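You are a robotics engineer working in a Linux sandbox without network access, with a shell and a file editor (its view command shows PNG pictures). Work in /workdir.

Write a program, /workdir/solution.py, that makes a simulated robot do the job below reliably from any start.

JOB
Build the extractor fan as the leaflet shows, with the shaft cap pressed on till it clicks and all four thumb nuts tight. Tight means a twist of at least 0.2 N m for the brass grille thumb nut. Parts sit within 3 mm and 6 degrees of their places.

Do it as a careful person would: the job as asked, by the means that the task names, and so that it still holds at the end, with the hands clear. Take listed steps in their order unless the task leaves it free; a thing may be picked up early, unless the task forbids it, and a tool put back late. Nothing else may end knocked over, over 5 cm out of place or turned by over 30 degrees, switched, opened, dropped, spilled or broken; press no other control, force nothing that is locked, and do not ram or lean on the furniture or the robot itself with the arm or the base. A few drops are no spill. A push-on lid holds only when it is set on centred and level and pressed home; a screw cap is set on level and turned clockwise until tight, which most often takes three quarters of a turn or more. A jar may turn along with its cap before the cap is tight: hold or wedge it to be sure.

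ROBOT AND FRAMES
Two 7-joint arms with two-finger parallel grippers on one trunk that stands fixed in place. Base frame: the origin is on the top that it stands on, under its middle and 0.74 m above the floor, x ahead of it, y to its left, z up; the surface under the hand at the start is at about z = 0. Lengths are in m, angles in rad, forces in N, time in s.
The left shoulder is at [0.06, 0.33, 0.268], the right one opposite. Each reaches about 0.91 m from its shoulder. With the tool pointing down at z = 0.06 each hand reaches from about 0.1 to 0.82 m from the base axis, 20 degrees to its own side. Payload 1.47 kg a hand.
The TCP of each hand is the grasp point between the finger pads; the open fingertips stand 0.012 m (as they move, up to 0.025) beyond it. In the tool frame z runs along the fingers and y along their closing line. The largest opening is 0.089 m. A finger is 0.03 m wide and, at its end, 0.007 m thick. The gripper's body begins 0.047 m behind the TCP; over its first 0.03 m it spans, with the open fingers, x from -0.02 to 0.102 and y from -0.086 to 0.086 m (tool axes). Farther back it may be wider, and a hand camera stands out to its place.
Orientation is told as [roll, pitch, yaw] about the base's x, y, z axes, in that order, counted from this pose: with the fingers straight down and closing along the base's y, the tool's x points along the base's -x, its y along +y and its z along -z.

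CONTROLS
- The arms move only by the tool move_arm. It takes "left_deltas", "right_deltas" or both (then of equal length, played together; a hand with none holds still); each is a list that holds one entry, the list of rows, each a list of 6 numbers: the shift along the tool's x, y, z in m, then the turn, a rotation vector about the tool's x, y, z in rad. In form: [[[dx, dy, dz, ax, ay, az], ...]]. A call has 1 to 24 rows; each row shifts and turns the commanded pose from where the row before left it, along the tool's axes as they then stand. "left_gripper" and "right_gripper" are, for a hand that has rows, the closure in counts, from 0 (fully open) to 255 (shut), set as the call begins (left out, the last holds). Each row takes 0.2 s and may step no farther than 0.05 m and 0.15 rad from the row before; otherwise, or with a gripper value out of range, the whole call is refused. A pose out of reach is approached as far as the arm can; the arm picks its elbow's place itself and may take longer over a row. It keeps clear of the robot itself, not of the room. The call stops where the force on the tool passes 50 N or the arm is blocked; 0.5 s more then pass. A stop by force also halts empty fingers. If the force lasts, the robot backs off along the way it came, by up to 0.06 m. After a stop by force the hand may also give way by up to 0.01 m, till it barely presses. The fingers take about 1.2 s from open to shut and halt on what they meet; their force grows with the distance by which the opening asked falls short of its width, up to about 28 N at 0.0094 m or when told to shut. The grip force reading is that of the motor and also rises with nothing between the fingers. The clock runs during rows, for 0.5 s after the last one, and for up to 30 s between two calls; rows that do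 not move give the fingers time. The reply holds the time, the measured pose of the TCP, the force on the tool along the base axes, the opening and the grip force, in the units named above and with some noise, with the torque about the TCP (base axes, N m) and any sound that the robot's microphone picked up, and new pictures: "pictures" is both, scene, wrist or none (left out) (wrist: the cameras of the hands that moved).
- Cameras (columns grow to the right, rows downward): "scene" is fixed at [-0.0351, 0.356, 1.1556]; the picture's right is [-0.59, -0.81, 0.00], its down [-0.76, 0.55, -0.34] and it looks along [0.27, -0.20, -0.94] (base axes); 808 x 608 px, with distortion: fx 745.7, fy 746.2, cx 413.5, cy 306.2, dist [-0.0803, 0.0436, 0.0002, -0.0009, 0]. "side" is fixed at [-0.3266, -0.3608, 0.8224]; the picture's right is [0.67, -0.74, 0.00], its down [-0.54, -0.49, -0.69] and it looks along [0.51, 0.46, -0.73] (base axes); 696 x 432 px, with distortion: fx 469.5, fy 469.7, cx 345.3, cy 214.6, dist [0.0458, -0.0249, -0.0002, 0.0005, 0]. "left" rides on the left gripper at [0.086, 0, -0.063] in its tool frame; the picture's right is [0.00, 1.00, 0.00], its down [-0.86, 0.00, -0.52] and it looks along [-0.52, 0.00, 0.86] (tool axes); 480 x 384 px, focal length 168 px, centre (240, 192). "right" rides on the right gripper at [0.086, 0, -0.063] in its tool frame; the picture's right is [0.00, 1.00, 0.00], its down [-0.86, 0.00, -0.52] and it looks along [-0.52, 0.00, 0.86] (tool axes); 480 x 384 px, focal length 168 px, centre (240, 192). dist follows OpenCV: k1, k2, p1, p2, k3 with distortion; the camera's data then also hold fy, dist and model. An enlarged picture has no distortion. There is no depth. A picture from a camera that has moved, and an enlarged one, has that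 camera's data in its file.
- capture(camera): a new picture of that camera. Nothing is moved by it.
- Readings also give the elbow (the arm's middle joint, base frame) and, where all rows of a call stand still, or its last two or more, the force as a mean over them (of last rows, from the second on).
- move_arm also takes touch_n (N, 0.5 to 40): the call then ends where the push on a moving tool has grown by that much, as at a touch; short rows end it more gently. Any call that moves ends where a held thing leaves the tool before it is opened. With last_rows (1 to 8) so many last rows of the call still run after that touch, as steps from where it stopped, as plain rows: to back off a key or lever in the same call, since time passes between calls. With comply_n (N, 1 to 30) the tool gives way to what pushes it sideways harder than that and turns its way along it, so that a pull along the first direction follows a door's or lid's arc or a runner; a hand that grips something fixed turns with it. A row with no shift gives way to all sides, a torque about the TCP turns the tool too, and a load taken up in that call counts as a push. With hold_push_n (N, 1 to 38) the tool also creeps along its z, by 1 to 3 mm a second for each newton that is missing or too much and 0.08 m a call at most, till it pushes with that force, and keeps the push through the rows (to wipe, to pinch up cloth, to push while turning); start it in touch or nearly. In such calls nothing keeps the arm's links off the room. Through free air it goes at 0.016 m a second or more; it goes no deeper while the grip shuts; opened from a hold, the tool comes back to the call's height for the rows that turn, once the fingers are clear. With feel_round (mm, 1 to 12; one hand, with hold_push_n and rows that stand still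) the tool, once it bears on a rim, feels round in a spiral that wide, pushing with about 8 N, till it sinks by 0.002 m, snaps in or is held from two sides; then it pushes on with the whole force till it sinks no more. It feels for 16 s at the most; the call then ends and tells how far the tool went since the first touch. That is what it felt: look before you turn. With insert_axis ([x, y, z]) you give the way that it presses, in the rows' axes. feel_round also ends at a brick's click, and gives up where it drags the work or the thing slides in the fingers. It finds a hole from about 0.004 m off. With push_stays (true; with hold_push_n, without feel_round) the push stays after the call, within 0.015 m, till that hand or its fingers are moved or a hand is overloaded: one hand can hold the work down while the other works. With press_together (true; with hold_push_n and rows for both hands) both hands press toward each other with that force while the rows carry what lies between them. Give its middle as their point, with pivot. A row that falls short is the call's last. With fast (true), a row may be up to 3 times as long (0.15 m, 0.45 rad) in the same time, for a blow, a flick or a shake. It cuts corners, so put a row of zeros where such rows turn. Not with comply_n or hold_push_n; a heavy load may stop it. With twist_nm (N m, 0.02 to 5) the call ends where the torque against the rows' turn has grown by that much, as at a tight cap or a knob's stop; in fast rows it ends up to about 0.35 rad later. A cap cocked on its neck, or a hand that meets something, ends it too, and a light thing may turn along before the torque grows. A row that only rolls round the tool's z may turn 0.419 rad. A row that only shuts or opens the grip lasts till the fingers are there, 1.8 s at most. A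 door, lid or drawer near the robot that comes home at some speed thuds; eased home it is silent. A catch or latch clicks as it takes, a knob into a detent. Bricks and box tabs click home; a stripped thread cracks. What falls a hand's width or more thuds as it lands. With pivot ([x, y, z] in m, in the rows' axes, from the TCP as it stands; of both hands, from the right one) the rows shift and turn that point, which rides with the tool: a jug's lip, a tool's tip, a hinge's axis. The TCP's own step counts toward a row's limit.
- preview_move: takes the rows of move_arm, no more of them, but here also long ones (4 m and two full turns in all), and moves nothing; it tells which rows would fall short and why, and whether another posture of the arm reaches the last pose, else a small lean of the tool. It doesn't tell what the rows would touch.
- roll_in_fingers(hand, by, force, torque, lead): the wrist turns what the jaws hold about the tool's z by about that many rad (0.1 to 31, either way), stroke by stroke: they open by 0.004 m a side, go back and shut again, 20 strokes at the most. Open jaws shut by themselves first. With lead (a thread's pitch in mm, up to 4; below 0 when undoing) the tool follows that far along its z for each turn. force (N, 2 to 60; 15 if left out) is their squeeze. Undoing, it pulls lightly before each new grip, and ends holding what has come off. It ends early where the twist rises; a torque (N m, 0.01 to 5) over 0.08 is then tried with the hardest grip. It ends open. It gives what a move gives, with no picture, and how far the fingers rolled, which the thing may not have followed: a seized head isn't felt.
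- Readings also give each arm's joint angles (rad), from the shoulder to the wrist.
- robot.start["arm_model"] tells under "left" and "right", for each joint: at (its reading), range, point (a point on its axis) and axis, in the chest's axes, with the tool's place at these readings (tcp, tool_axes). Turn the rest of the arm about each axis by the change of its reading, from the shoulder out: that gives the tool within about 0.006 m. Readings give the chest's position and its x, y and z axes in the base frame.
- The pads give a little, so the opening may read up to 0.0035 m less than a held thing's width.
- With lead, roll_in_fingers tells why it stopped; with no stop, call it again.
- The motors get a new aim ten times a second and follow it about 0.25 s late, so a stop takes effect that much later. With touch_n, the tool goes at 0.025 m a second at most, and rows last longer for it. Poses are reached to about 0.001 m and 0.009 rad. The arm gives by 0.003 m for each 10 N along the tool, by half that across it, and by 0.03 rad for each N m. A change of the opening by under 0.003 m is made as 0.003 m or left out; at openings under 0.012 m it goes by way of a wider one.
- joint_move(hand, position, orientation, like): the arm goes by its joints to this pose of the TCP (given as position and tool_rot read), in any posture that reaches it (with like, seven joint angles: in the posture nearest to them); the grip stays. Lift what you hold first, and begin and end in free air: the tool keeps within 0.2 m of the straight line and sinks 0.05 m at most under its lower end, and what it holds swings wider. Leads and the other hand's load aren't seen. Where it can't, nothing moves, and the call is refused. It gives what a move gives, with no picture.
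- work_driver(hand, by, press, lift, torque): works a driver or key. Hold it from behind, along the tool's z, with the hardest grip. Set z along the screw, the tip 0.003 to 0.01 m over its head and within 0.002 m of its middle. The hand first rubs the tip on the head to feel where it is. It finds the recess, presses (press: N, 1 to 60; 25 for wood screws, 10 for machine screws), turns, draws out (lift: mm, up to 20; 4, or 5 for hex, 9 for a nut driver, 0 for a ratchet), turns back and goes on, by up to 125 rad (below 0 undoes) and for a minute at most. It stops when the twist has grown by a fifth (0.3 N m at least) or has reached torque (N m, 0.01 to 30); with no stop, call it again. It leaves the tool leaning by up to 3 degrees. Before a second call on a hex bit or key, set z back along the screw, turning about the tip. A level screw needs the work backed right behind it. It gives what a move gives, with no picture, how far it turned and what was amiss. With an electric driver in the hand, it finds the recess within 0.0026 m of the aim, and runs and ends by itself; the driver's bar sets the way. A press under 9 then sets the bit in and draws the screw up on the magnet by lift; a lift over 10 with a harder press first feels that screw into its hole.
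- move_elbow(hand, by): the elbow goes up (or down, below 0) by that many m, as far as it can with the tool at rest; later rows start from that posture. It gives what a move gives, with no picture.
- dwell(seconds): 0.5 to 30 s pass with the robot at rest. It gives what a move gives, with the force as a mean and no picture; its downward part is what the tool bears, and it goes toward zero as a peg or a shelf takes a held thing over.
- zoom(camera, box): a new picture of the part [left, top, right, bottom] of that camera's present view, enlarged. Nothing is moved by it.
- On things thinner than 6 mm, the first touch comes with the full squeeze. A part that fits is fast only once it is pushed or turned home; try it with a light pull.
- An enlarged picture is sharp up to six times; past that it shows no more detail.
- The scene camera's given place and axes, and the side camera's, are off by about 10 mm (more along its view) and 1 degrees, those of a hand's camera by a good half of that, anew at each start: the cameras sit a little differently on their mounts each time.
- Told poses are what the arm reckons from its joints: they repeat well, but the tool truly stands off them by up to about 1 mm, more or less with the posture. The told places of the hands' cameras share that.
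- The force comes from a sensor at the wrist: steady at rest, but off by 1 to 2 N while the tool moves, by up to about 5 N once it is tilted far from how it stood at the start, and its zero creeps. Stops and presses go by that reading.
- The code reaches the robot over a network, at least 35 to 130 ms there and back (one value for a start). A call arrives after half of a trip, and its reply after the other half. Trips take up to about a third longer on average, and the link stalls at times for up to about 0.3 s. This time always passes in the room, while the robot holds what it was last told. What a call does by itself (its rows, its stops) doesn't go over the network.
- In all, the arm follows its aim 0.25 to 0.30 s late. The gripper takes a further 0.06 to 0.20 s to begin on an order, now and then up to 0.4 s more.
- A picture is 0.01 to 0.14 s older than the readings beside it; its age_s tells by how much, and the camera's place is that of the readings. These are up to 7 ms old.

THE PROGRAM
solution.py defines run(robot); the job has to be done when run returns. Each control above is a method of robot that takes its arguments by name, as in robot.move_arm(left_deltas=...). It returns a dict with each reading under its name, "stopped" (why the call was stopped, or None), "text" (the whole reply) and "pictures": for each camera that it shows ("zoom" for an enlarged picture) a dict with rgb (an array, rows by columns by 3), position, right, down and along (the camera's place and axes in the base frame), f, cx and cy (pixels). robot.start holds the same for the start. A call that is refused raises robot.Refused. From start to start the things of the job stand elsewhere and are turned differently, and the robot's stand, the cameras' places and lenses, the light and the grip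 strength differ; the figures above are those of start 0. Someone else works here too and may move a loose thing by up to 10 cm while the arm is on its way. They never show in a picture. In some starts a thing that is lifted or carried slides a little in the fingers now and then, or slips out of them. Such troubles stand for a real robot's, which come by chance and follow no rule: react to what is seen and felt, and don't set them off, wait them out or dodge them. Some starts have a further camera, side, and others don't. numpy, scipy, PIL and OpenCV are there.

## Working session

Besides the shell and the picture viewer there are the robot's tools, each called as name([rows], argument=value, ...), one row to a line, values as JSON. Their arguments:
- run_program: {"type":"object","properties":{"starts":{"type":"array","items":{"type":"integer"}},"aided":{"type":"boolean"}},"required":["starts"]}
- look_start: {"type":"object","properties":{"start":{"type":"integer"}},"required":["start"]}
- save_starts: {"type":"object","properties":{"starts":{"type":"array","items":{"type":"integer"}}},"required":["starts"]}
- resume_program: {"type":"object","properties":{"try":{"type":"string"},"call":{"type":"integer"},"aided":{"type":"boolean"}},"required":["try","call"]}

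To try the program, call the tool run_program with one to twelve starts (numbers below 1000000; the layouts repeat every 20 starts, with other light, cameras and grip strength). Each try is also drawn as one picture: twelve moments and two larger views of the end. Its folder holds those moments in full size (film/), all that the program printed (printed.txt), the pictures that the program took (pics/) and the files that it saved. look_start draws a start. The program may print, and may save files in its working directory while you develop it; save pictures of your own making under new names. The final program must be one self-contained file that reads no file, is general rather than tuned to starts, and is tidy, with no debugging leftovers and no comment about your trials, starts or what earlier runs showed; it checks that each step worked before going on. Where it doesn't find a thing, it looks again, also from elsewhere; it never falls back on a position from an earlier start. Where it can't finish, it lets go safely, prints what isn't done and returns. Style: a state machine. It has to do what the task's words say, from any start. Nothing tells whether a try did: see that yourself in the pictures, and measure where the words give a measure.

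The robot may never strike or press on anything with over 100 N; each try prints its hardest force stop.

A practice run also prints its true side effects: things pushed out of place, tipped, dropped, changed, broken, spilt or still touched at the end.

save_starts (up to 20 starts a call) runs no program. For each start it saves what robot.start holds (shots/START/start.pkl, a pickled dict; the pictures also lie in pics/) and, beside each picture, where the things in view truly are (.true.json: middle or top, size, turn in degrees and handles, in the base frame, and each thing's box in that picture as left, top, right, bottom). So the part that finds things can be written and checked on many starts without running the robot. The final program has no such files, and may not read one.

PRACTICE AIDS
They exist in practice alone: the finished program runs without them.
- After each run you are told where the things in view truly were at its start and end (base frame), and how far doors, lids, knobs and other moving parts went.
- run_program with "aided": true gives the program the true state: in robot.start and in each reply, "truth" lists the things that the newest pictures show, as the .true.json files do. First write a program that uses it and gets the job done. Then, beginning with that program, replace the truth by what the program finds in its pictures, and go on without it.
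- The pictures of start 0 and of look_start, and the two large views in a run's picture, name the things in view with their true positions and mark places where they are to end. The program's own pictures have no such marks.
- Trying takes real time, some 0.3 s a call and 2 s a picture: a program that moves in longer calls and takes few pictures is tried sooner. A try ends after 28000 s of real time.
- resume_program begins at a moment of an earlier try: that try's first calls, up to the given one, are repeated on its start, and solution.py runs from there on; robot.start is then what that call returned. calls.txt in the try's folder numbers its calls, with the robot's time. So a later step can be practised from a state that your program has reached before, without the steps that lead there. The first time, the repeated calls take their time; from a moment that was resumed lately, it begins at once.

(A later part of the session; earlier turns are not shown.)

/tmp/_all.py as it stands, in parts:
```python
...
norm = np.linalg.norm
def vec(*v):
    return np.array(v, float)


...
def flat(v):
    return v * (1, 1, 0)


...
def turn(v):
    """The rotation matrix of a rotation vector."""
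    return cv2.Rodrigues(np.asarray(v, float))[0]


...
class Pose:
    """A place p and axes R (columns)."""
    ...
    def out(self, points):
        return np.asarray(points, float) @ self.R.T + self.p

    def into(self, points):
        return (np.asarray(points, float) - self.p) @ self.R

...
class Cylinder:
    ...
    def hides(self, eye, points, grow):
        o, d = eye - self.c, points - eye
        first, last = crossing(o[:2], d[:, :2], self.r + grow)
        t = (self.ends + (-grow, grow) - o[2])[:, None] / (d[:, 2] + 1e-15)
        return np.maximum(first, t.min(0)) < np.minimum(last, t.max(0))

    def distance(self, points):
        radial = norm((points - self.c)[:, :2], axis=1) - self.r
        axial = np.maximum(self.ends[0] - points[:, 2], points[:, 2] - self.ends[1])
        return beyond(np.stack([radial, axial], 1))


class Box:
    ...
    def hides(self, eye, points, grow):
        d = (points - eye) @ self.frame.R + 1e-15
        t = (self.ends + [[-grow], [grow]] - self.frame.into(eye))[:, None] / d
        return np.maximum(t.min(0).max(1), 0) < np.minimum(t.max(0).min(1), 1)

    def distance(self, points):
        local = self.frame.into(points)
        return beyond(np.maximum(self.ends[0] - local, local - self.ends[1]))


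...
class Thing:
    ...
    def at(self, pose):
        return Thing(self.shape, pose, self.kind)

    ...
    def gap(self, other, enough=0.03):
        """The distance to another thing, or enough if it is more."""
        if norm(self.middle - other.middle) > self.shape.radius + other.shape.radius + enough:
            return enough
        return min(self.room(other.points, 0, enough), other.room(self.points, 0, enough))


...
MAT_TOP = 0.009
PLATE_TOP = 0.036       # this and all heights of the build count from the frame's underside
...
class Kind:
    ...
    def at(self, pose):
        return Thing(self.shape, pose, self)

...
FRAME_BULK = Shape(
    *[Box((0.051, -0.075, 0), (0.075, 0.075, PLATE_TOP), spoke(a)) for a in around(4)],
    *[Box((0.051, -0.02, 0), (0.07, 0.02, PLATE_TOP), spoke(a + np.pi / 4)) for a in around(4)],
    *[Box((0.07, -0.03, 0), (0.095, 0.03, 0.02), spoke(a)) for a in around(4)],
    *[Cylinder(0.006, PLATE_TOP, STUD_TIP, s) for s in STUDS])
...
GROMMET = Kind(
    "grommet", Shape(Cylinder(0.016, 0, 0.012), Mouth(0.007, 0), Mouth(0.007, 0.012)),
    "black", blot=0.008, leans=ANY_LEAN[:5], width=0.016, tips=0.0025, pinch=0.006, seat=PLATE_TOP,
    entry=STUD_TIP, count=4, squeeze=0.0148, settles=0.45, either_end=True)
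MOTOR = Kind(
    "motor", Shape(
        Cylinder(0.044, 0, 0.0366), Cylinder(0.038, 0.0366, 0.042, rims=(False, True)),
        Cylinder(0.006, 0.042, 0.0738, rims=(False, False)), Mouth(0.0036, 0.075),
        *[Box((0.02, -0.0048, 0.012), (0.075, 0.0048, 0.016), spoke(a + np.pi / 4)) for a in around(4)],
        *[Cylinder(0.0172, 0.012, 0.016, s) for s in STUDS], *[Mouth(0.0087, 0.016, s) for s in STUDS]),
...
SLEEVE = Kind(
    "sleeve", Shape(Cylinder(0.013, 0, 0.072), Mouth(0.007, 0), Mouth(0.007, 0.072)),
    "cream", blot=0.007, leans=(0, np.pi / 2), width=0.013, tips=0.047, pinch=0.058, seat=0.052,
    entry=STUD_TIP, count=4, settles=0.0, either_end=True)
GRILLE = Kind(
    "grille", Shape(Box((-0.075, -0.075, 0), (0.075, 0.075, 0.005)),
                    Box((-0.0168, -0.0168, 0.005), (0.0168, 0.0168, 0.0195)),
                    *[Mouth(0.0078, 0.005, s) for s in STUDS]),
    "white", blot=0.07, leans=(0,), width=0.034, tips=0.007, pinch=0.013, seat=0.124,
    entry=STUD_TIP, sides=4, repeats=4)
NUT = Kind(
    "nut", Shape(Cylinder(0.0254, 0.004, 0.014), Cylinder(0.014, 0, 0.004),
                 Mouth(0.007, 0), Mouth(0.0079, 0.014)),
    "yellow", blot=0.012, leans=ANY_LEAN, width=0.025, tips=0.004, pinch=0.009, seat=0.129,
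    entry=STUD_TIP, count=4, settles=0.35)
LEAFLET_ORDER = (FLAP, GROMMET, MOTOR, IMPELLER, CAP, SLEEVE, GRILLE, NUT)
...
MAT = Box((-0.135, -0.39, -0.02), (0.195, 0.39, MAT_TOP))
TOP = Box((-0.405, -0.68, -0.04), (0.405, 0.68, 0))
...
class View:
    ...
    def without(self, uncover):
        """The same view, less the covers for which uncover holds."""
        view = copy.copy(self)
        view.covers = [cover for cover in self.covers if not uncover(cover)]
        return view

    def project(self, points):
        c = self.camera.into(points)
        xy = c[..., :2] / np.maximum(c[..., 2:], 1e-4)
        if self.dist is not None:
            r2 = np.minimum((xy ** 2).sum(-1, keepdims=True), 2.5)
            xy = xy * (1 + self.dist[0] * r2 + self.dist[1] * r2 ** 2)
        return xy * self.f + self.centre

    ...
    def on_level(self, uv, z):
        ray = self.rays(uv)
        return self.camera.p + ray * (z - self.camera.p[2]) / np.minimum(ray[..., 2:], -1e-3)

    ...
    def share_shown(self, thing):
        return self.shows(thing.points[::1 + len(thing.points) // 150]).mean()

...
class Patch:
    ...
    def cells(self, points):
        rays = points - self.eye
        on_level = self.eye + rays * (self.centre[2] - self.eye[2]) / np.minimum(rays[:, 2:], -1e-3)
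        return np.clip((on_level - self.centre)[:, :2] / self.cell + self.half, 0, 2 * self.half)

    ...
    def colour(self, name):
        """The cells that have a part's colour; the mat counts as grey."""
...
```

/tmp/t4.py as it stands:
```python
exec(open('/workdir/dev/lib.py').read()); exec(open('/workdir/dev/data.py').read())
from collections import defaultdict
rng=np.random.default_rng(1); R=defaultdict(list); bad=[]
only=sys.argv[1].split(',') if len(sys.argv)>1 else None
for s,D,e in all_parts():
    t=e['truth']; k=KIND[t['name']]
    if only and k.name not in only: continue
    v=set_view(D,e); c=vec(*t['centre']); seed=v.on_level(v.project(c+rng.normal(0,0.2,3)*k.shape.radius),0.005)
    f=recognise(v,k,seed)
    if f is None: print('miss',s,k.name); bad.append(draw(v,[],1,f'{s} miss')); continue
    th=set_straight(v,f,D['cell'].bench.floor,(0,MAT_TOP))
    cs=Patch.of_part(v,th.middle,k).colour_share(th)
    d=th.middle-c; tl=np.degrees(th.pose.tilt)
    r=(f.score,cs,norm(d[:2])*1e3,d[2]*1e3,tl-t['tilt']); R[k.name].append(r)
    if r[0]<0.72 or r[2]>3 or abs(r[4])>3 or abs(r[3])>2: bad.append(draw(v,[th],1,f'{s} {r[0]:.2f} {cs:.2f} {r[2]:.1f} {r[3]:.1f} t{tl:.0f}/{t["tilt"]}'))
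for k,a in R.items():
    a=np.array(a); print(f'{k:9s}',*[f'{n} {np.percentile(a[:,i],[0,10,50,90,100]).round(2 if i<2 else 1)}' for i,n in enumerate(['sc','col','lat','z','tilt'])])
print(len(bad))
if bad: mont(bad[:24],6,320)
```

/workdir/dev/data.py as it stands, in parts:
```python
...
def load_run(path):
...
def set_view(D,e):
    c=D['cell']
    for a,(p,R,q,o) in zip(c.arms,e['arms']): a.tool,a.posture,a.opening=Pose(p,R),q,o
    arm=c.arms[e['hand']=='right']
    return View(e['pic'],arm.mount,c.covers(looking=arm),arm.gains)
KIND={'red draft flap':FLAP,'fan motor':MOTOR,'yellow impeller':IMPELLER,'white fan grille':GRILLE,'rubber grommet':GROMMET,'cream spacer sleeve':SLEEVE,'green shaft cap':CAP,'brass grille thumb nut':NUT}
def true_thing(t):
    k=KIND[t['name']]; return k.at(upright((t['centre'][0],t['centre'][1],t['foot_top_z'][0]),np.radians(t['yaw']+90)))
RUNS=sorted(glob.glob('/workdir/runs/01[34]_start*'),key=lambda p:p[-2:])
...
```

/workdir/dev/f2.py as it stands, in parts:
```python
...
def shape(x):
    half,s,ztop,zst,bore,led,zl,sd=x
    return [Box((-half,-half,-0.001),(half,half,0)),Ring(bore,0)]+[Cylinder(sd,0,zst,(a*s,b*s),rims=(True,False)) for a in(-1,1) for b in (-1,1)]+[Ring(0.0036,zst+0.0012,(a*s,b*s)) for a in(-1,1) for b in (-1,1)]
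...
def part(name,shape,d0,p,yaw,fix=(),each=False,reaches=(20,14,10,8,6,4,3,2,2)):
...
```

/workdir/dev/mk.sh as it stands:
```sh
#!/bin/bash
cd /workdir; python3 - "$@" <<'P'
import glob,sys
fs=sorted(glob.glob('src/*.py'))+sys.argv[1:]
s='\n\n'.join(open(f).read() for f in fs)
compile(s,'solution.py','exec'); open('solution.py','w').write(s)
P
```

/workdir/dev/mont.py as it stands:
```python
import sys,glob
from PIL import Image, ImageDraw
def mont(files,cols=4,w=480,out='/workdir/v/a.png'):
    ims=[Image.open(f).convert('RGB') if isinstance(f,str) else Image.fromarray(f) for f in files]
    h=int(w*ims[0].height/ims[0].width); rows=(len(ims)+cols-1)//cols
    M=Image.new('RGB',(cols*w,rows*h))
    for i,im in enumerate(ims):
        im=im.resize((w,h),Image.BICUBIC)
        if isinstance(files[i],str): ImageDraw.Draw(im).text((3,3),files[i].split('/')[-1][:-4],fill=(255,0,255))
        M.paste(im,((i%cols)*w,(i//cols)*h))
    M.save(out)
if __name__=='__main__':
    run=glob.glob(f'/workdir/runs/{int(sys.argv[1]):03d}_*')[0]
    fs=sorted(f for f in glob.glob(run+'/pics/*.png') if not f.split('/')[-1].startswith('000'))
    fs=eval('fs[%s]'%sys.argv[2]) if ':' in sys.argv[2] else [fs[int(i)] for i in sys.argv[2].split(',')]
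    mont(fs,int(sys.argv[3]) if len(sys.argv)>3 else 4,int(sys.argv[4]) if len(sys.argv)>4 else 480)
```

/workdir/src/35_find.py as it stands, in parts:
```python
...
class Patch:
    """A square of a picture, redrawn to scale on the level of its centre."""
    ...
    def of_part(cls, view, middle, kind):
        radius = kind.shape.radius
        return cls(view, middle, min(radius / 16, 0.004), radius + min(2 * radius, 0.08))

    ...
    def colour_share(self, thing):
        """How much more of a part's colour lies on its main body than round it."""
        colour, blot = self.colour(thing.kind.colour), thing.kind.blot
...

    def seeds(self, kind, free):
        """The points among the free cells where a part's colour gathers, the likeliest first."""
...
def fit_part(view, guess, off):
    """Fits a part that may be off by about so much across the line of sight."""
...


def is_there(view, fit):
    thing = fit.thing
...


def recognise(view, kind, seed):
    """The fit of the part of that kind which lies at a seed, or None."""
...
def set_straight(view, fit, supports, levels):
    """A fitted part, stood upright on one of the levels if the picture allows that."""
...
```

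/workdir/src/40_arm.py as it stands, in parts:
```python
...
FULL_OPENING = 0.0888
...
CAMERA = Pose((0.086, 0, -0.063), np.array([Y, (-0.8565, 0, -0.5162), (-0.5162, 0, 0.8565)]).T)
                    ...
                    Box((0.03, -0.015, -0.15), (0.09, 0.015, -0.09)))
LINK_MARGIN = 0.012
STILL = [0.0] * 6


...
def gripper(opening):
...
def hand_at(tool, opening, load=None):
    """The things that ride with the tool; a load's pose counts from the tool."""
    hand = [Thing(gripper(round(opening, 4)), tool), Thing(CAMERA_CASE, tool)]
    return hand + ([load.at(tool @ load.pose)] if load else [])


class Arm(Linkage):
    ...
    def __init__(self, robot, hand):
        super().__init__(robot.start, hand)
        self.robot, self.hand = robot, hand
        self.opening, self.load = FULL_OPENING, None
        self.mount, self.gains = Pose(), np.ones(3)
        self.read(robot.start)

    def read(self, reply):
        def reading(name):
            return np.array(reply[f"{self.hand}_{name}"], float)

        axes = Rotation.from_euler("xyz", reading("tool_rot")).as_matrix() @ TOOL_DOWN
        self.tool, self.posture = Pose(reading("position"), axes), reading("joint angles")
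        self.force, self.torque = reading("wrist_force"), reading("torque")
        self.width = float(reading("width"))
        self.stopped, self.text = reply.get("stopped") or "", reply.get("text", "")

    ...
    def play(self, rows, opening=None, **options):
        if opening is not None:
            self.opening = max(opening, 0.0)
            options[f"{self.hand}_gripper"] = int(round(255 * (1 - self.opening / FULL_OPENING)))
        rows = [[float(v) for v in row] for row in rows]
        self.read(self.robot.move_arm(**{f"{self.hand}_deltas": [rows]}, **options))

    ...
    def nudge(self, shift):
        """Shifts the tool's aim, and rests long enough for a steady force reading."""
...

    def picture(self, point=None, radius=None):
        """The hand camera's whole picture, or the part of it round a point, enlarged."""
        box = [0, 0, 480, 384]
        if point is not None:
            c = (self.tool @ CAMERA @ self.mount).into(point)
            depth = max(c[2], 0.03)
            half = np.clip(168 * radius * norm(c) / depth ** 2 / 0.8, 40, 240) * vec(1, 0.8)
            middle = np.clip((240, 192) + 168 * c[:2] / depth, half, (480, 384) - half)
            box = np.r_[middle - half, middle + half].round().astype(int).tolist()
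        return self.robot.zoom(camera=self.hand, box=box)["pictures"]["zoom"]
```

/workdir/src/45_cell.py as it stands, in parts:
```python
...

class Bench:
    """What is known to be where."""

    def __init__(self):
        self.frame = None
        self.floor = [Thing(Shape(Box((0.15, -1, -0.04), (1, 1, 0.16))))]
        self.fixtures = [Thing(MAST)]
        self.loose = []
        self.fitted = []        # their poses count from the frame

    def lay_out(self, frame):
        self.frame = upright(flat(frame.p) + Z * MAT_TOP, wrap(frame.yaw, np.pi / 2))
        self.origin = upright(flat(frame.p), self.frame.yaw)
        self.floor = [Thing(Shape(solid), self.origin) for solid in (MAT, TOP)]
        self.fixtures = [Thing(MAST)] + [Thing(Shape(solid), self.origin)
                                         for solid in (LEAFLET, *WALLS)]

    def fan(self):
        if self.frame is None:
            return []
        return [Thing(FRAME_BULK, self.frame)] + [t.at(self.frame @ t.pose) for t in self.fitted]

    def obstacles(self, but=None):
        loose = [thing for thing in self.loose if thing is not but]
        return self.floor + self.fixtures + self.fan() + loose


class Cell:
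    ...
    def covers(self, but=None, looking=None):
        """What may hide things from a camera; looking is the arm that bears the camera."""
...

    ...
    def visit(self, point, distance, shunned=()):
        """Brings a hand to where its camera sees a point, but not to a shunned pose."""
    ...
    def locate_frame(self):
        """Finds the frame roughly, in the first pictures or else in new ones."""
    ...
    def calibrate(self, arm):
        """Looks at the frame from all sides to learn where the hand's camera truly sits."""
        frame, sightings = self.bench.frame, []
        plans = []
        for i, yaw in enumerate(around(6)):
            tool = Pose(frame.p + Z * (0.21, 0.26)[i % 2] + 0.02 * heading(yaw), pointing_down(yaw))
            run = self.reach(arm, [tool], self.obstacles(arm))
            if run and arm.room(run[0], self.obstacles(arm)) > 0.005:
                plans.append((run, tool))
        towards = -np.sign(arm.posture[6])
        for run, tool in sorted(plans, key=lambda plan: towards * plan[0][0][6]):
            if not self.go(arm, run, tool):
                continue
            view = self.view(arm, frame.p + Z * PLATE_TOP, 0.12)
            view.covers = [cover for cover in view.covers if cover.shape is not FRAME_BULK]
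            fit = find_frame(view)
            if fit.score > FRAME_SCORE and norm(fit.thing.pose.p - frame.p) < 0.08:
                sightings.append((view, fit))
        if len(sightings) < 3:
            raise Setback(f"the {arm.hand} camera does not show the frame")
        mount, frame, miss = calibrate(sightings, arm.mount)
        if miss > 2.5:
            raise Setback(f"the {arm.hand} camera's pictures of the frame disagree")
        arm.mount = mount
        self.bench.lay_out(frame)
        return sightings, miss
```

```bash
cd /workdir
python3 - <<'P'
s=open('src/40_arm.py').read()
s=s.replace('gripper(round(opening, 4))','gripper(round(opening * 2, 3) / 2)')
s=s.replace('        self.opening, self.load = FULL_OPENING, None\n        self.mount, self.gains = Pose(), np.ones(3)\n','        self.load, self.mount, self.gains = None, Pose(), np.ones(3)\n')
s=s.replace('self.width = float(reading("width"))','self.opening = float(np.clip(reading("width"), 0, FULL_OPENING))')
s=s.replace('''            self.opening = max(opening, 0.0)
            options[f"{self.hand}_gripper"] = int(round(255 * (1 - self.opening / FULL_OPENING)))''','''            options[f"{self.hand}_gripper"] = int(round(255 * (1 - opening / FULL_OPENING)))''')
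s=s.replace('''    def picture(self''','''    def push(self, floor, force):
        """Presses straight down in small steps, giving way sideways, and then lets up.

        Ends at a height, at a force, or when something snaps in; gives the height reached
        and whether it snapped.
        """
        self.nudge(np.zeros(3))
        start, zero = self.tool.p, self.force
        aim, felt, snapped = start, np.zeros(3), False
        for _ in range(60):
            if self.tool.p[2] < floor or felt[2] > force - 1 or snapped or self.stopped:
                break
            down = np.clip((force - felt[2]) * GIVE / 2, 0.0008, 0.003)
            shift = np.clip(flat(felt) * 0.00012, -0.001, 0.001) - Z * down
            self.nudge(shift)
            aim, felt, snapped = aim + shift, self.force - zero, "snap" in self.text
        reached, stopped = self.tool.p, self.stopped
        if not stopped:
            self.nudge(reached - aim)
        self.stopped = stopped or self.stopped
        return reached[2], snapped

    def roll(self, by, opening, end, **options):
        """Sets the grip and then rolls the tool about its z, bringing it to a place meanwhile."""
        count = 1 + int(abs(by) / 0.41)
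        shift = (end - self.tool.p) @ self.tool.R / count
        rows = [np.r_[shift @ turn(Z * by * i / count), 0, 0, by / count] for i in range(count)]
        self.play([STILL] + rows, opening, **options)

    def picture(self''')
s=s.replace('LINK_MARGIN = 0.012\n','LINK_MARGIN = 0.012\nGIVE = 0.00045          # how far the arm gives along the tool, per newton\n')
open('src/40_arm.py','w').write(s)

s=open('src/45_cell.py').read()
s=s.replace('''            view = self.view(arm, frame.p + Z * PLATE_TOP, 0.12)
            view.covers = [cover for cover in view.covers if cover.shape is not FRAME_BULK]
''','''            view = self.view(arm, frame.p + Z * PLATE_TOP, 0.12).without(is_frame)
''')
s=s.replace('''        self.bench.lay_out(frame)
        return sightings, miss''','''        self.bench.lay_out(frame)
        floor = Patch(self.view(arm), self.bench.frame.p, 0.005, 0.25)
        points = self.bench.origin.into(floor.points[floor.seen])
        grey = np.exp(np.median(floor.log[floor.seen][MAT.distance(points - Z * 0.01) < -0.005], 0))
        arm.gains = grey.mean() / grey''')
s=s.replace('''class Bench:''','''def is_frame(thing):
    return thing.shape is FRAME_BULK


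class Bench:''')
s=s.replace('''    def obstacles(self, but=None):
        loose =''','''    def unfitted(self, kind):
        return kind.count - sum(thing.kind is kind for thing in self.fitted)

    def lying(self, kind):
        return [thing for thing in self.loose if thing.kind is kind]

    def note(self, thing):
        """Enters a loose part, in place of what it overlaps or of the stalest one too many."""
        self.loose = [old for old in self.loose if old.gap(thing) > -0.003] + [thing]
        for surplus in self.lying(thing.kind)[:-self.unfitted(thing.kind)]:
            self.loose.remove(surplus)

    def forget(self, thing):
        self.loose = [other for other in self.loose if other is not thing]

    def on_top(self, points):
        """Which of the points lie over the bench's top."""
        return (np.abs(self.origin.into(points)[..., :2]) < TOP.ends[1, :2] - 0.012).all(-1)

    def obstacles(self, but=None):
        loose =''')
open('src/45_cell.py','w').write(s)
P
cat > src/47_scout.py <<'P'
# ---------------------------------------------------------------- keeping track of the parts

FAN_LEVELS = MAT_TOP + vec(0.013, PLATE_TOP, 0.065, 0.1, 0.129)


class Scout(Cell):
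    """A cell that finds the loose parts with its hand cameras."""

    def close_up(self, arm, thing):
        """An enlarged view of a loose part, or of where one may be."""
        view = self.view(arm, thing.middle, 1.3 * thing.shape.radius + 0.012)
        return view.without(lambda cover: cover.kind is thing.kind and cover.gap(thing) < -0.001)

    def enter(self, view, fit):
        bench = self.bench
        thing = set_straight(view, fit, bench.floor + bench.fan(), (0, MAT_TOP, *FAN_LEVELS))
        bench.note(thing)
        return thing

    def refit(self, arm, thing):
        """Looks closely at a known part; gives it as it lies now, or None if it is not there."""
        view = self.close_up(arm, thing)
        self.bench.forget(thing)
        fit = fit_part(view, thing, 0.002)
        if fit.score < 0.8 or not is_there(view, fit):
            seed = view.on_level(view.project(thing.middle), thing.foot)
            fit = recognise(view, thing.kind, seed)
        return self.enter(view, fit) if fit else None

    def examine(self, arm, kind, seed, levels):
        """Looks closely at a patch of a part's colour, which may lie on any of the levels."""
        eye = (arm.tool @ CAMERA).p
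        spots = [eye + (seed - eye) * (eye[2] - level) / (eye[2] - seed[2]) for level in levels]
        view = self.close_up(arm, kind.at(Pose(spots[0] - flat(kind.shape.centre))))
        fits = [fit for spot in spots for fit in [recognise(view, kind, spot)] if fit]
        fits = [fit for fit in fits if fit.thing.foot > -0.01 and not any(
            part.kind is kind and part.gap(fit.thing) < 0 for part in self.bench.fan())]
        return self.enter(view, max(fits, key=lambda fit: fit.score)) if fits else None

    def scan(self, arm, astray=None):
        """Updates the loose parts in a hand camera's view; astray may also lie on the fan."""
        bench, view = self.bench, self.view(arm)
        eye = view.camera.p
        sight = min(1.25 * eye[2], 0.36)
        for thing in bench.loose:
            alone = view.without(lambda cover: cover is thing)
            if (norm(flat(thing.middle - eye)) < sight and alone.share_shown(thing) > 0.8 and
                    Patch.of_part(alone, thing.middle, thing.kind).colour_share(thing) < 0.1):
                bench.forget(thing)
        view.covers, fan = self.covers(looking=arm), bench.fan()
        bare = view.without(lambda cover: is_frame(cover) or cover.kind and cover not in bench.loose)
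        floor = Patch(bare, flat(eye) + Z * MAT_TOP / 2, 0.002, sight)
        behind = [floor.behind(thing, 0.003) for thing in fan]
        on_fan = np.any(behind, axis=0)
        free = cv2.erode(floor.seen.astype(np.uint8), np.ones((3, 3))) > 0
        free &= bench.on_top(floor.points) & (norm(floor.points - floor.centre, axis=2) < sight)
        for kind in sorted(LEAFLET_ORDER, key=lambda kind: -kind.blot):
            areas = [(free & ~on_fan, [MAT_TOP / 2])] if bench.unfitted(kind) else []
            if kind is astray:
                alike = [cells for thing, cells in zip(fan, behind)
                         if thing.kind and thing.kind.colour == kind.colour]
                areas.append((floor.seen & on_fan & ~np.any(alike, axis=0), FAN_LEVELS))
            for area, levels in areas:
                for seed in floor.seeds(kind, area)[:8]:
                    if not any(thing.hides(eye, seed[None], 0.003)[0] for thing in bench.loose):
                        self.examine(arm, kind, seed, levels)
        return lambda points: view.shows(points) & (norm(flat(points - eye), axis=1) < 0.85 * sight)

    def search(self, done, near, astray=None, looks=24):
        """Looks over the bench, from a point outwards, till done() holds; tells if it does."""
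        grid = np.stack(np.meshgrid(np.arange(-0.33, 0.3, 0.025), np.arange(-0.6, 0.61, 0.025),
                                    [MAT_TOP]), -1).reshape(-1, 3)
        spots = self.bench.origin.out(grid)
        spots = spots[np.all([thing.shape.distance(thing.pose.into(spots)) > 0.015
                              for thing in self.bench.fixtures + [arm.stand for arm in self.arms]], 0)]
        hope = np.exp(-norm(flat(spots - near), axis=1) / 0.25)
        apart, used = cdist(spots, spots), []
        for _ in range(looks):
            if done():
                break
            best = np.argmax(np.exp(-(apart / 0.12) ** 2) @ hope * hope)
            arm = self.visit(spots[best], 0.25, used)
            if arm:
                used.append(arm.tool)
                shows = self.scan(arm, astray)
                hope[np.all([shows(spots + 0.015 * d) for d in (X, Y, -X, -Y)], 0)] *= 0.03
            hope[apart[best] < 0.04] *= 0.3
        return done()
P
sed -i 's/a.tool,a.posture,a.opening=/a.tool,a.posture,a.opening=/' dev/data.py
cat > dev/survey.py <<'P'
import pickle, time
def run(robot):
    t0=time.time(); c=Scout(robot); b=c.bench; LOG=[]; n=[0,0]
    ex=c.examine
    def examine(arm,kind,seed,levels):
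        r=ex(arm,kind,seed,levels); n[0]+=1
        LOG.append(f'examine {kind.name} {seed.round(3)} -> {r and r.middle.round(3)}'); return r
    c.examine=examine
    sc=c.scan
    def scan(arm,astray=None):
        n[1]+=1; LOG.append(f'scan {arm.hand} {arm.tool.p.round(2)} {time.time()-t0:.0f}'); return sc(arm,astray)
    c.scan=scan
    c.locate_frame()
    for arm in c.arms: c.calibrate(arm)
    t1=time.time()
    ok=c.search(lambda: all(len(b.lying(k))==k.count for k in LEAFLET_ORDER), b.frame.p)
    T={}
    for cam in ('scene','left','right'):
        for t in robot.capture(camera=cam).get('truth',[]): T[tuple(t['centre'])]=t
    for t in robot.start['truth']: T.setdefault(tuple(t['centre']),t)
    C=np.array(list(T)); errs=[]
    for th in b.loose:
        i=norm(C-th.middle,axis=1).argmin(); t=list(T.values())[i]; e=norm(C[i]-th.middle)
        if e>0.004 or abs(np.degrees(th.pose.tilt)-t['tilt'])>5: errs.append((th.kind.name,th.middle.round(3).tolist(),round(np.degrees(th.pose.tilt)),round(e,3)))
    print(ok,len(b.loose),'scans',n[1],'examined',n[0],f'{t1-t0:.0f} {time.time()-t1:.0f}',errs)
    open('log.txt','w').write('\n'.join(LOG))
P
dev/mk.sh dev/survey.py
```

```text
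(no output)
```

run_program(starts=[44,48,45,51], aided=true)

```text
start 44: the program ran to its end; ended at 145 s after 192 calls; force stops 0; side effects: none; picture: runs/015_start44/film.png
truly, at the start (base frame, m): red draft flap middle [0.455, 0.22, 0.02], turned -90.0 degrees; fan motor middle [0.477, 0.437, 0.047], turned -35.0 degrees; yellow impeller middle [0.46, -0.09, 0.022], turned -90.0 degrees; white fan grille middle [0.474, -0.243, 0.019], turned -93.0 degrees; rubber grommet middle [0.379, 0.22, 0.015], turned -11.0 degrees; cream spacer sleeve middle [0.31, 0.29, 0.045], turned -90.0 degrees; rubber grommet middle [0.09, 0.171, 0.006], turned -76.0 degrees; cream spacer sleeve middle [0.24, 0.29, 0.045], turned -90.0 degrees; rubber grommet middle [0.376, -0.125, 0.015], turned -157.0 degrees; cream spacer sleeve middle [0.31, -0.17, 0.045], turned -90.0 degrees; rubber grommet middle [0.141, -0.138, 0.006], turned -122.0 degrees; cream spacer sleeve middle [0.24, -0.17, 0.045], turned -90.0 degrees; green shaft cap middle [0.284, -0.373, 0.009], turned 5.0 degrees; brass grille thumb nut middle [0.31, 0.328, 0.016], turned -74.0 degrees; brass grille thumb nut middle [0.215, 0.399, 0.016], turned 96.0 degrees; brass grille thumb nut middle [0.268, -0.39, 0.007], turned -122.0 degrees
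truly, at the end (base frame, m): red draft flap middle [0.455, 0.22, 0.02], turned -90.0 degrees; fan motor middle [0.477, 0.437, 0.047], turned -35.0 degrees; yellow impeller middle [0.46, -0.09, 0.022], turned -90.0 degrees; white fan grille middle [0.474, -0.243, 0.019], turned -93.0 degrees; rubber grommet middle [0.379, 0.22, 0.015], turned -11.0 degrees; cream spacer sleeve middle [0.31, 0.29, 0.045], turned -90.0 degrees; rubber grommet middle [0.09, 0.171, 0.006], turned -76.0 degrees; cream spacer sleeve middle [0.24, 0.29, 0.045], turned -90.0 degrees; rubber grommet middle [0.376, -0.125, 0.015], turned -157.0 degrees; cream spacer sleeve middle [0.31, -0.17, 0.045], turned -90.0 degrees; rubber grommet middle [0.141, -0.138, 0.006], turned -122.0 degrees; cream spacer sleeve middle [0.24, -0.17, 0.045], turned -90.0 degrees; green shaft cap middle [0.284, -0.373, 0.009], turned 5.0 degrees; brass grille thumb nut middle [0.31, 0.328, 0.016], turned -74.0 degrees; brass grille thumb nut middle [0.215, 0.399, 0.016], turned 96.0 degrees; brass grille thumb nut middle [0.268, -0.39, 0.007], turned -122.0 degrees
True 17 scans 13 examined 131 45 169 [('nut', [0.265, -0.226, 0.016], 0, np.float64(0.068)), ('nut', [0.305, 0.321, 0.024], 90, np.float64(0.012)), ('grommet', [0.441, -0.061, 0.015], 65, np.float64(0.035)), ('grommet', [0.404, -0.327, 0.028], 89, np.float64(0.11)), ('grommet', [0.464, -0.33, 0.032], 86, np.float64(0.088))]

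start 48: the program ran to its end; ended at 149 s after 190 calls; force stops 0; side effects: none; picture: runs/015_start48/film.png
truly, at the start (base frame, m): red draft flap middle [0.405, 0.27, 0.02], turned -90.0 degrees; fan motor middle [0.421, 0.461, 0.047], turned -25.0 degrees; yellow impeller middle [0.41, -0.04, 0.022], turned -90.0 degrees; white fan grille middle [0.456, -0.22, 0.019], turned 142.0 degrees; rubber grommet middle [0.448, 0.088, 0.015], turned -144.0 degrees; cream spacer sleeve middle [0.26, 0.34, 0.045], turned -90.0 degrees; rubber grommet middle [0.11, 0.215, 0.006], turned 54.0 degrees; cream spacer sleeve middle [0.19, 0.34, 0.045], turned -90.0 degrees; rubber grommet middle [0.338, -0.047, 0.015], turned -87.0 degrees; cream spacer sleeve middle [0.26, -0.12, 0.045], turned -90.0 degrees; rubber grommet middle [0.136, 0.252, 0.009], turned -95.0 degrees; cream spacer sleeve middle [0.19, -0.12, 0.045], turned -90.0 degrees; green shaft cap middle [0.267, -0.317, 0.008], turned 11.0 degrees; brass grille thumb nut middle [0.179, 0.477, 0.016], turned -97.0 degrees; brass grille thumb nut middle [0.105, 0.456, 0.007], turned 110.0 degrees; brass grille thumb nut middle [0.229, -0.155, 0.016], turned 85.0 degrees
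truly, at the end (base frame, m): red draft flap middle [0.405, 0.27, 0.02], turned -90.0 degrees; fan motor middle [0.421, 0.461, 0.047], turned -25.0 degrees; yellow impeller middle [0.41, -0.04, 0.022], turned -90.0 degrees; white fan grille middle [0.456, -0.22, 0.019], turned 142.0 degrees; rubber grommet middle [0.448, 0.088, 0.015], turned -144.0 degrees; cream spacer sleeve middle [0.26, 0.34, 0.045], turned -90.0 degrees; rubber grommet middle [0.11, 0.215, 0.006], turned 54.0 degrees; cream spacer sleeve middle [0.19, 0.34, 0.045], turned -90.0 degrees; rubber grommet middle [0.338, -0.047, 0.015], turned -87.0 degrees; cream spacer sleeve middle [0.26, -0.12, 0.045], turned -90.0 degrees; rubber grommet middle [0.136, 0.252, 0.009], turned -95.0 degrees; cream spacer sleeve middle [0.19, -0.12, 0.045], turned -90.0 degrees; green shaft cap middle [0.267, -0.317, 0.008], turned 11.0 degrees; brass grille thumb nut middle [0.179, 0.477, 0.016], turned -97.0 degrees; brass grille thumb nut middle [0.105, 0.456, 0.007], turned 110.0 degrees; brass grille thumb nut middle [0.229, -0.155, 0.016], turned 85.0 degrees
True 17 scans 12 examined 132 50 174 [('nut', [0.131, -0.166, 0.007], 0, np.float64(0.084)), ('grommet', [0.401, -0.006, 0.019], 50, np.float64(0.036))]

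start 45: the program ran to its end; ended at 114 s after 156 calls; force stops 0; side effects: none; picture: runs/015_start45/film.png
truly, at the start (base frame, m): red draft flap middle [0.455, 0.27, 0.02], turned -90.0 degrees; fan motor middle [0.537, 0.415, 0.045], turned 17.0 degrees; yellow impeller middle [0.46, -0.04, 0.022], turned -90.0 degrees; white fan grille middle [0.507, -0.199, 0.019], turned -84.0 degrees; rubber grommet middle [0.498, 0.193, 0.015], turned 139.0 degrees; cream spacer sleeve middle [0.31, 0.34, 0.045], turned -90.0 degrees; rubber grommet middle [0.182, 0.251, 0.006], turned -15.0 degrees; cream spacer sleeve middle [0.24, 0.34, 0.045], turned -90.0 degrees; rubber grommet middle [0.342, -0.055, 0.015], turned -70.0 degrees; cream spacer sleeve middle [0.31, -0.12, 0.045], turned -90.0 degrees; rubber grommet middle [0.249, -0.079, 0.015], turned 40.0 degrees; cream spacer sleeve middle [0.24, -0.12, 0.045], turned -90.0 degrees; green shaft cap middle [0.316, -0.33, 0.008], turned 20.0 degrees; brass grille thumb nut middle [0.169, 0.338, 0.007], turned -174.0 degrees; brass grille thumb nut middle [0.312, 0.514, 0.007], turned 149.0 degrees; brass grille thumb nut middle [0.318, -0.262, 0.016], turned 119.0 degrees
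truly, at the end (base frame, m): red draft flap middle [0.455, 0.27, 0.02], turned -90.0 degrees; fan motor middle [0.537, 0.415, 0.045], turned 17.0 degrees; yellow impeller middle [0.46, -0.04, 0.022], turned -90.0 degrees; white fan grille middle [0.507, -0.199, 0.019], turned -84.0 degrees; rubber grommet middle [0.498, 0.193, 0.015], turned 139.0 degrees; cream spacer sleeve middle [0.31, 0.34, 0.045], turned -90.0 degrees; rubber grommet middle [0.182, 0.251, 0.006], turned -15.0 degrees; cream spacer sleeve middle [0.24, 0.34, 0.045], turned -90.0 degrees; rubber grommet middle [0.342, -0.055, 0.015], turned -70.0 degrees; cream spacer sleeve middle [0.31, -0.12, 0.045], turned -90.0 degrees; rubber grommet middle [0.249, -0.079, 0.015], turned 40.0 degrees; cream spacer sleeve middle [0.24, -0.12, 0.045], turned -90.0 degrees; green shaft cap middle [0.316, -0.33, 0.008], turned 20.0 degrees; brass grille thumb nut middle [0.169, 0.338, 0.007], turned -174.0 degrees; brass grille thumb nut middle [0.312, 0.514, 0.007], turned 149.0 degrees; brass grille thumb nut middle [0.318, -0.262, 0.016], turned 119.0 degrees
True 17 scans 10 examined 103 48 123 [('nut', [0.206, -0.233, 0.016], 0, np.float64(0.116)), ('grommet', [0.495, -0.062, 0.012], 61, np.float64(0.043)), ('grommet', [0.217, 0.173, 0.027], 50, np.float64(0.088)), ('grommet', [0.521, 0.368, 0.019], 88, np.float64(0.056))]

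start 51: the program ran to its end; ended at 176 s after 239 calls; force stops 0; side effects: none; picture: runs/015_start51/film.png
truly, at the start (base frame, m): red draft flap middle [0.405, 0.17, 0.02], turned -90.0 degrees; fan motor middle [0.446, 0.318, 0.047], turned 180.0 degrees; yellow impeller middle [0.41, -0.14, 0.022], turned -90.0 degrees; white fan grille middle [0.42, -0.346, 0.019], turned 105.0 degrees; rubber grommet middle [0.334, 0.158, 0.015], turned -164.0 degrees; cream spacer sleeve middle [0.26, 0.24, 0.045], turned -90.0 degrees; rubber grommet middle [0.055, 0.16, 0.006], turned -172.0 degrees; cream spacer sleeve middle [0.19, 0.24, 0.045], turned -90.0 degrees; rubber grommet middle [0.304, -0.201, 0.015], turned 123.0 degrees; cream spacer sleeve middle [0.26, -0.22, 0.045], turned -90.0 degrees; rubber grommet middle [0.232, -0.125, 0.015], turned -47.0 degrees; cream spacer sleeve middle [0.19, -0.22, 0.045], turned -90.0 degrees; green shaft cap middle [0.267, -0.393, 0.008], turned 173.0 degrees; brass grille thumb nut middle [0.196, 0.408, 0.011], turned 62.0 degrees; brass grille thumb nut middle [0.101, 0.239, 0.007], turned 93.0 degrees; brass grille thumb nut middle [0.255, -0.338, 0.016], turned -10.0 degrees
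truly, at the end (base frame, m): red draft flap middle [0.405, 0.17, 0.02], turned -90.0 degrees; fan motor middle [0.446, 0.318, 0.047], turned 180.0 degrees; yellow impeller middle [0.41, -0.14, 0.022], turned -90.0 degrees; white fan grille middle [0.42, -0.346, 0.019], turned 105.0 degrees; rubber grommet middle [0.334, 0.158, 0.015], turned -164.0 degrees; cream spacer sleeve middle [0.26, 0.24, 0.045], turned -90.0 degrees; rubber grommet middle [0.055, 0.16, 0.006], turned -172.0 degrees; cream spacer sleeve middle [0.19, 0.24, 0.045], turned -90.0 degrees; rubber grommet middle [0.304, -0.201, 0.015], turned 123.0 degrees; cream spacer sleeve middle [0.26, -0.22, 0.045], turned -90.0 degrees; rubber grommet middle [0.232, -0.125, 0.015], turned -47.0 degrees; cream spacer sleeve middle [0.19, -0.22, 0.045], turned -90.0 degrees; green shaft cap middle [0.267, -0.393, 0.008], turned 173.0 degrees; brass grille thumb nut middle [0.196, 0.408, 0.011], turned 62.0 degrees; brass grille thumb nut middle [0.101, 0.239, 0.007], turned 93.0 degrees; brass grille thumb nut middle [0.255, -0.338, 0.016], turned -10.0 degrees
False 16 scans 19 examined 169 38 222 [('nut', [0.164, -0.379, 0.016], 0, np.float64(0.1)), ('grommet', [0.416, -0.177, 0.013], 85, np.float64(0.039)), ('grommet', [0.155, 0.016, 0.011], 46, np.float64(0.161))]
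```

```bash
cd /workdir && ls runs/015_start44 | head; cat runs/015_start4[458]/log.txt runs/015_start51/log.txt | grep examine | awk '{k=$2; r=($NF=="None")?"none":"found"; c[k" "r]++} END{for(i in c) print i,c[i]}' | sort; head -50 runs/015_start44/log.txt | cut -c1-90; cat > /tmp/t7.py <<'P'
exec(open('/workdir/dev/lib.py').read()); exec(open('/workdir/dev/data.py').read())
ims=[]
for p,j in ((RUNS[4],0),(RUNS[8],2),(RUNS[1],1)):
    D=load_run(p); e=[e for e in D['log'] if e['tag']=='wide'][j]; c=D['cell']
    c.bench.loose=[true_thing(t) for t in D['truth'] if t['tilt']<3 and KIND[t['name']].blot>0.02]
    v=set_view(D,e); eye=v.camera.p
    f=Patch(v,flat(eye)+Z*0.0045,0.002,0.36); free=cv2.erode(f.seen.astype(np.uint8),np.ones((3,3)))>0
    free&=c.bench.on_top(f.points)&(norm(f.points-f.centre,axis=2)<0.36)
    im=np.clip(np.exp(f.log)*(0.5+0.7*free[...,None]),0,255).astype('u1'); im2=im.copy()
    for k,col in ((GROMMET,(255,0,255)),(SLEEVE,(0,255,255)),(MOTOR,(0,0,255)),(GRILLE,(0,255,0)),(NUT,(255,0,0))):
        im2[f.colour(k.colour)&free]=col
        for s in f.seeds(k,free): cv2.circle(im,tuple(f.cells(s[None])[0][::-1].astype(int).tolist()),7,col,1)
    ims+=[im,im2]
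mont(ims[::2]+ims[1::2],3,640)
P
python3 /tmp/t7.py
```

```text
calls.txt
film
film.png
log.txt
pics
printed.txt
solution.py
cap found 4
flap found 4
grille found 4
grille none 1
grommet found 120
grommet none 230
impeller found 4
motor found 4
motor none 1
nut found 15
nut none 4
sleeve found 29
sleeve none 115
scan right [0.33 0.06 0.26] 46
examine flap [0.46  0.223 0.004] -> [0.455 0.219 0.019]
examine impeller [ 0.468 -0.099  0.004] -> [ 0.461 -0.091  0.022]
examine nut [ 0.266 -0.239  0.004] -> [ 0.265 -0.226  0.016]
examine nut [0.214 0.417 0.004] -> [0.214 0.398 0.016]
examine nut [0.31  0.341 0.004] -> [0.305 0.321 0.024]
examine grommet [ 0.382 -0.133  0.004] -> [ 0.377 -0.127  0.015]
examine grommet [0.384 0.225 0.004] -> [0.379 0.219 0.015]
examine grommet [ 0.144 -0.139  0.004] -> [ 0.141 -0.14   0.006]
examine grommet [0.372 0.049 0.004] -> None
examine grommet [0.2   0.021 0.004] -> None
examine grommet [0.2   0.061 0.004] -> None
examine grommet [ 0.47  -0.059  0.004] -> None
examine grommet [0.198 0.107 0.004] -> None
examine sleeve [ 0.242 -0.207  0.004] -> [ 0.241 -0.172  0.045]
examine sleeve [0.24  0.343 0.004] -> [0.239 0.289 0.045]
examine sleeve [ 0.33  -0.229  0.004] -> [ 0.311 -0.172  0.045]
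examine sleeve [0.316 0.307 0.004] -> [0.31  0.289 0.045]
scan left [0.38 0.06 0.26] 67
examine grommet [0.088 0.173 0.004] -> [0.089 0.172 0.006]
examine grommet [0.222 0.007 0.004] -> None
examine grommet [0.36  0.069 0.004] -> None
examine grommet [0.224 0.119 0.004] -> None
examine grommet [0.214 0.051 0.004] -> None
examine grommet [0.216 0.083 0.004] -> None
examine grommet [ 0.536 -0.173  0.004] -> None
examine grommet [ 0.494 -0.079  0.004] -> None
scan left [0.32 0.01 0.26] 77
examine grille [ 0.46  -0.26   0.004] -> [ 0.472 -0.245  0.019]
examine grommet [0.22  0.008 0.004] -> None
examine grommet [0.22  0.11  0.004] -> [0.212 0.118 0.023]
examine grommet [0.36  0.042 0.004] -> None
scan left [ 0.24 -0.05  0.18] 86
examine grommet [0.371 0.079 0.004] -> None
examine grommet [0.197 0.109 0.004] -> None
examine grommet [ 0.437 -0.065  0.004] -> None
examine grommet [0.197 0.061 0.004] -> [0.202 0.05  0.006]
examine grommet [0.197 0.083 0.004] -> None
examine grommet [0.197 0.023 0.004] -> None
examine grommet [ 0.429 -0.103  0.004] -> None
examine grommet [0.329 0.103 0.004] -> None
examine sleeve [0.205 0.127 0.004] -> None
examine sleeve [ 0.531 -0.161  0.004] -> None
scan right [ 0.43 -0.03  0.18] 104
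examine grommet [0.216 0.116 0.004] -> None
examine grommet [ 0.534 -0.048  0.004] -> None
examine grommet [0.214 0.026 0.004] -> None
examine grommet [ 0.504 -0.102  0.004] -> None
examine grommet [ 0.216 -0.002  0.004] -> None
examine grommet [ 0.058 -0.002  0.004] -> None
```

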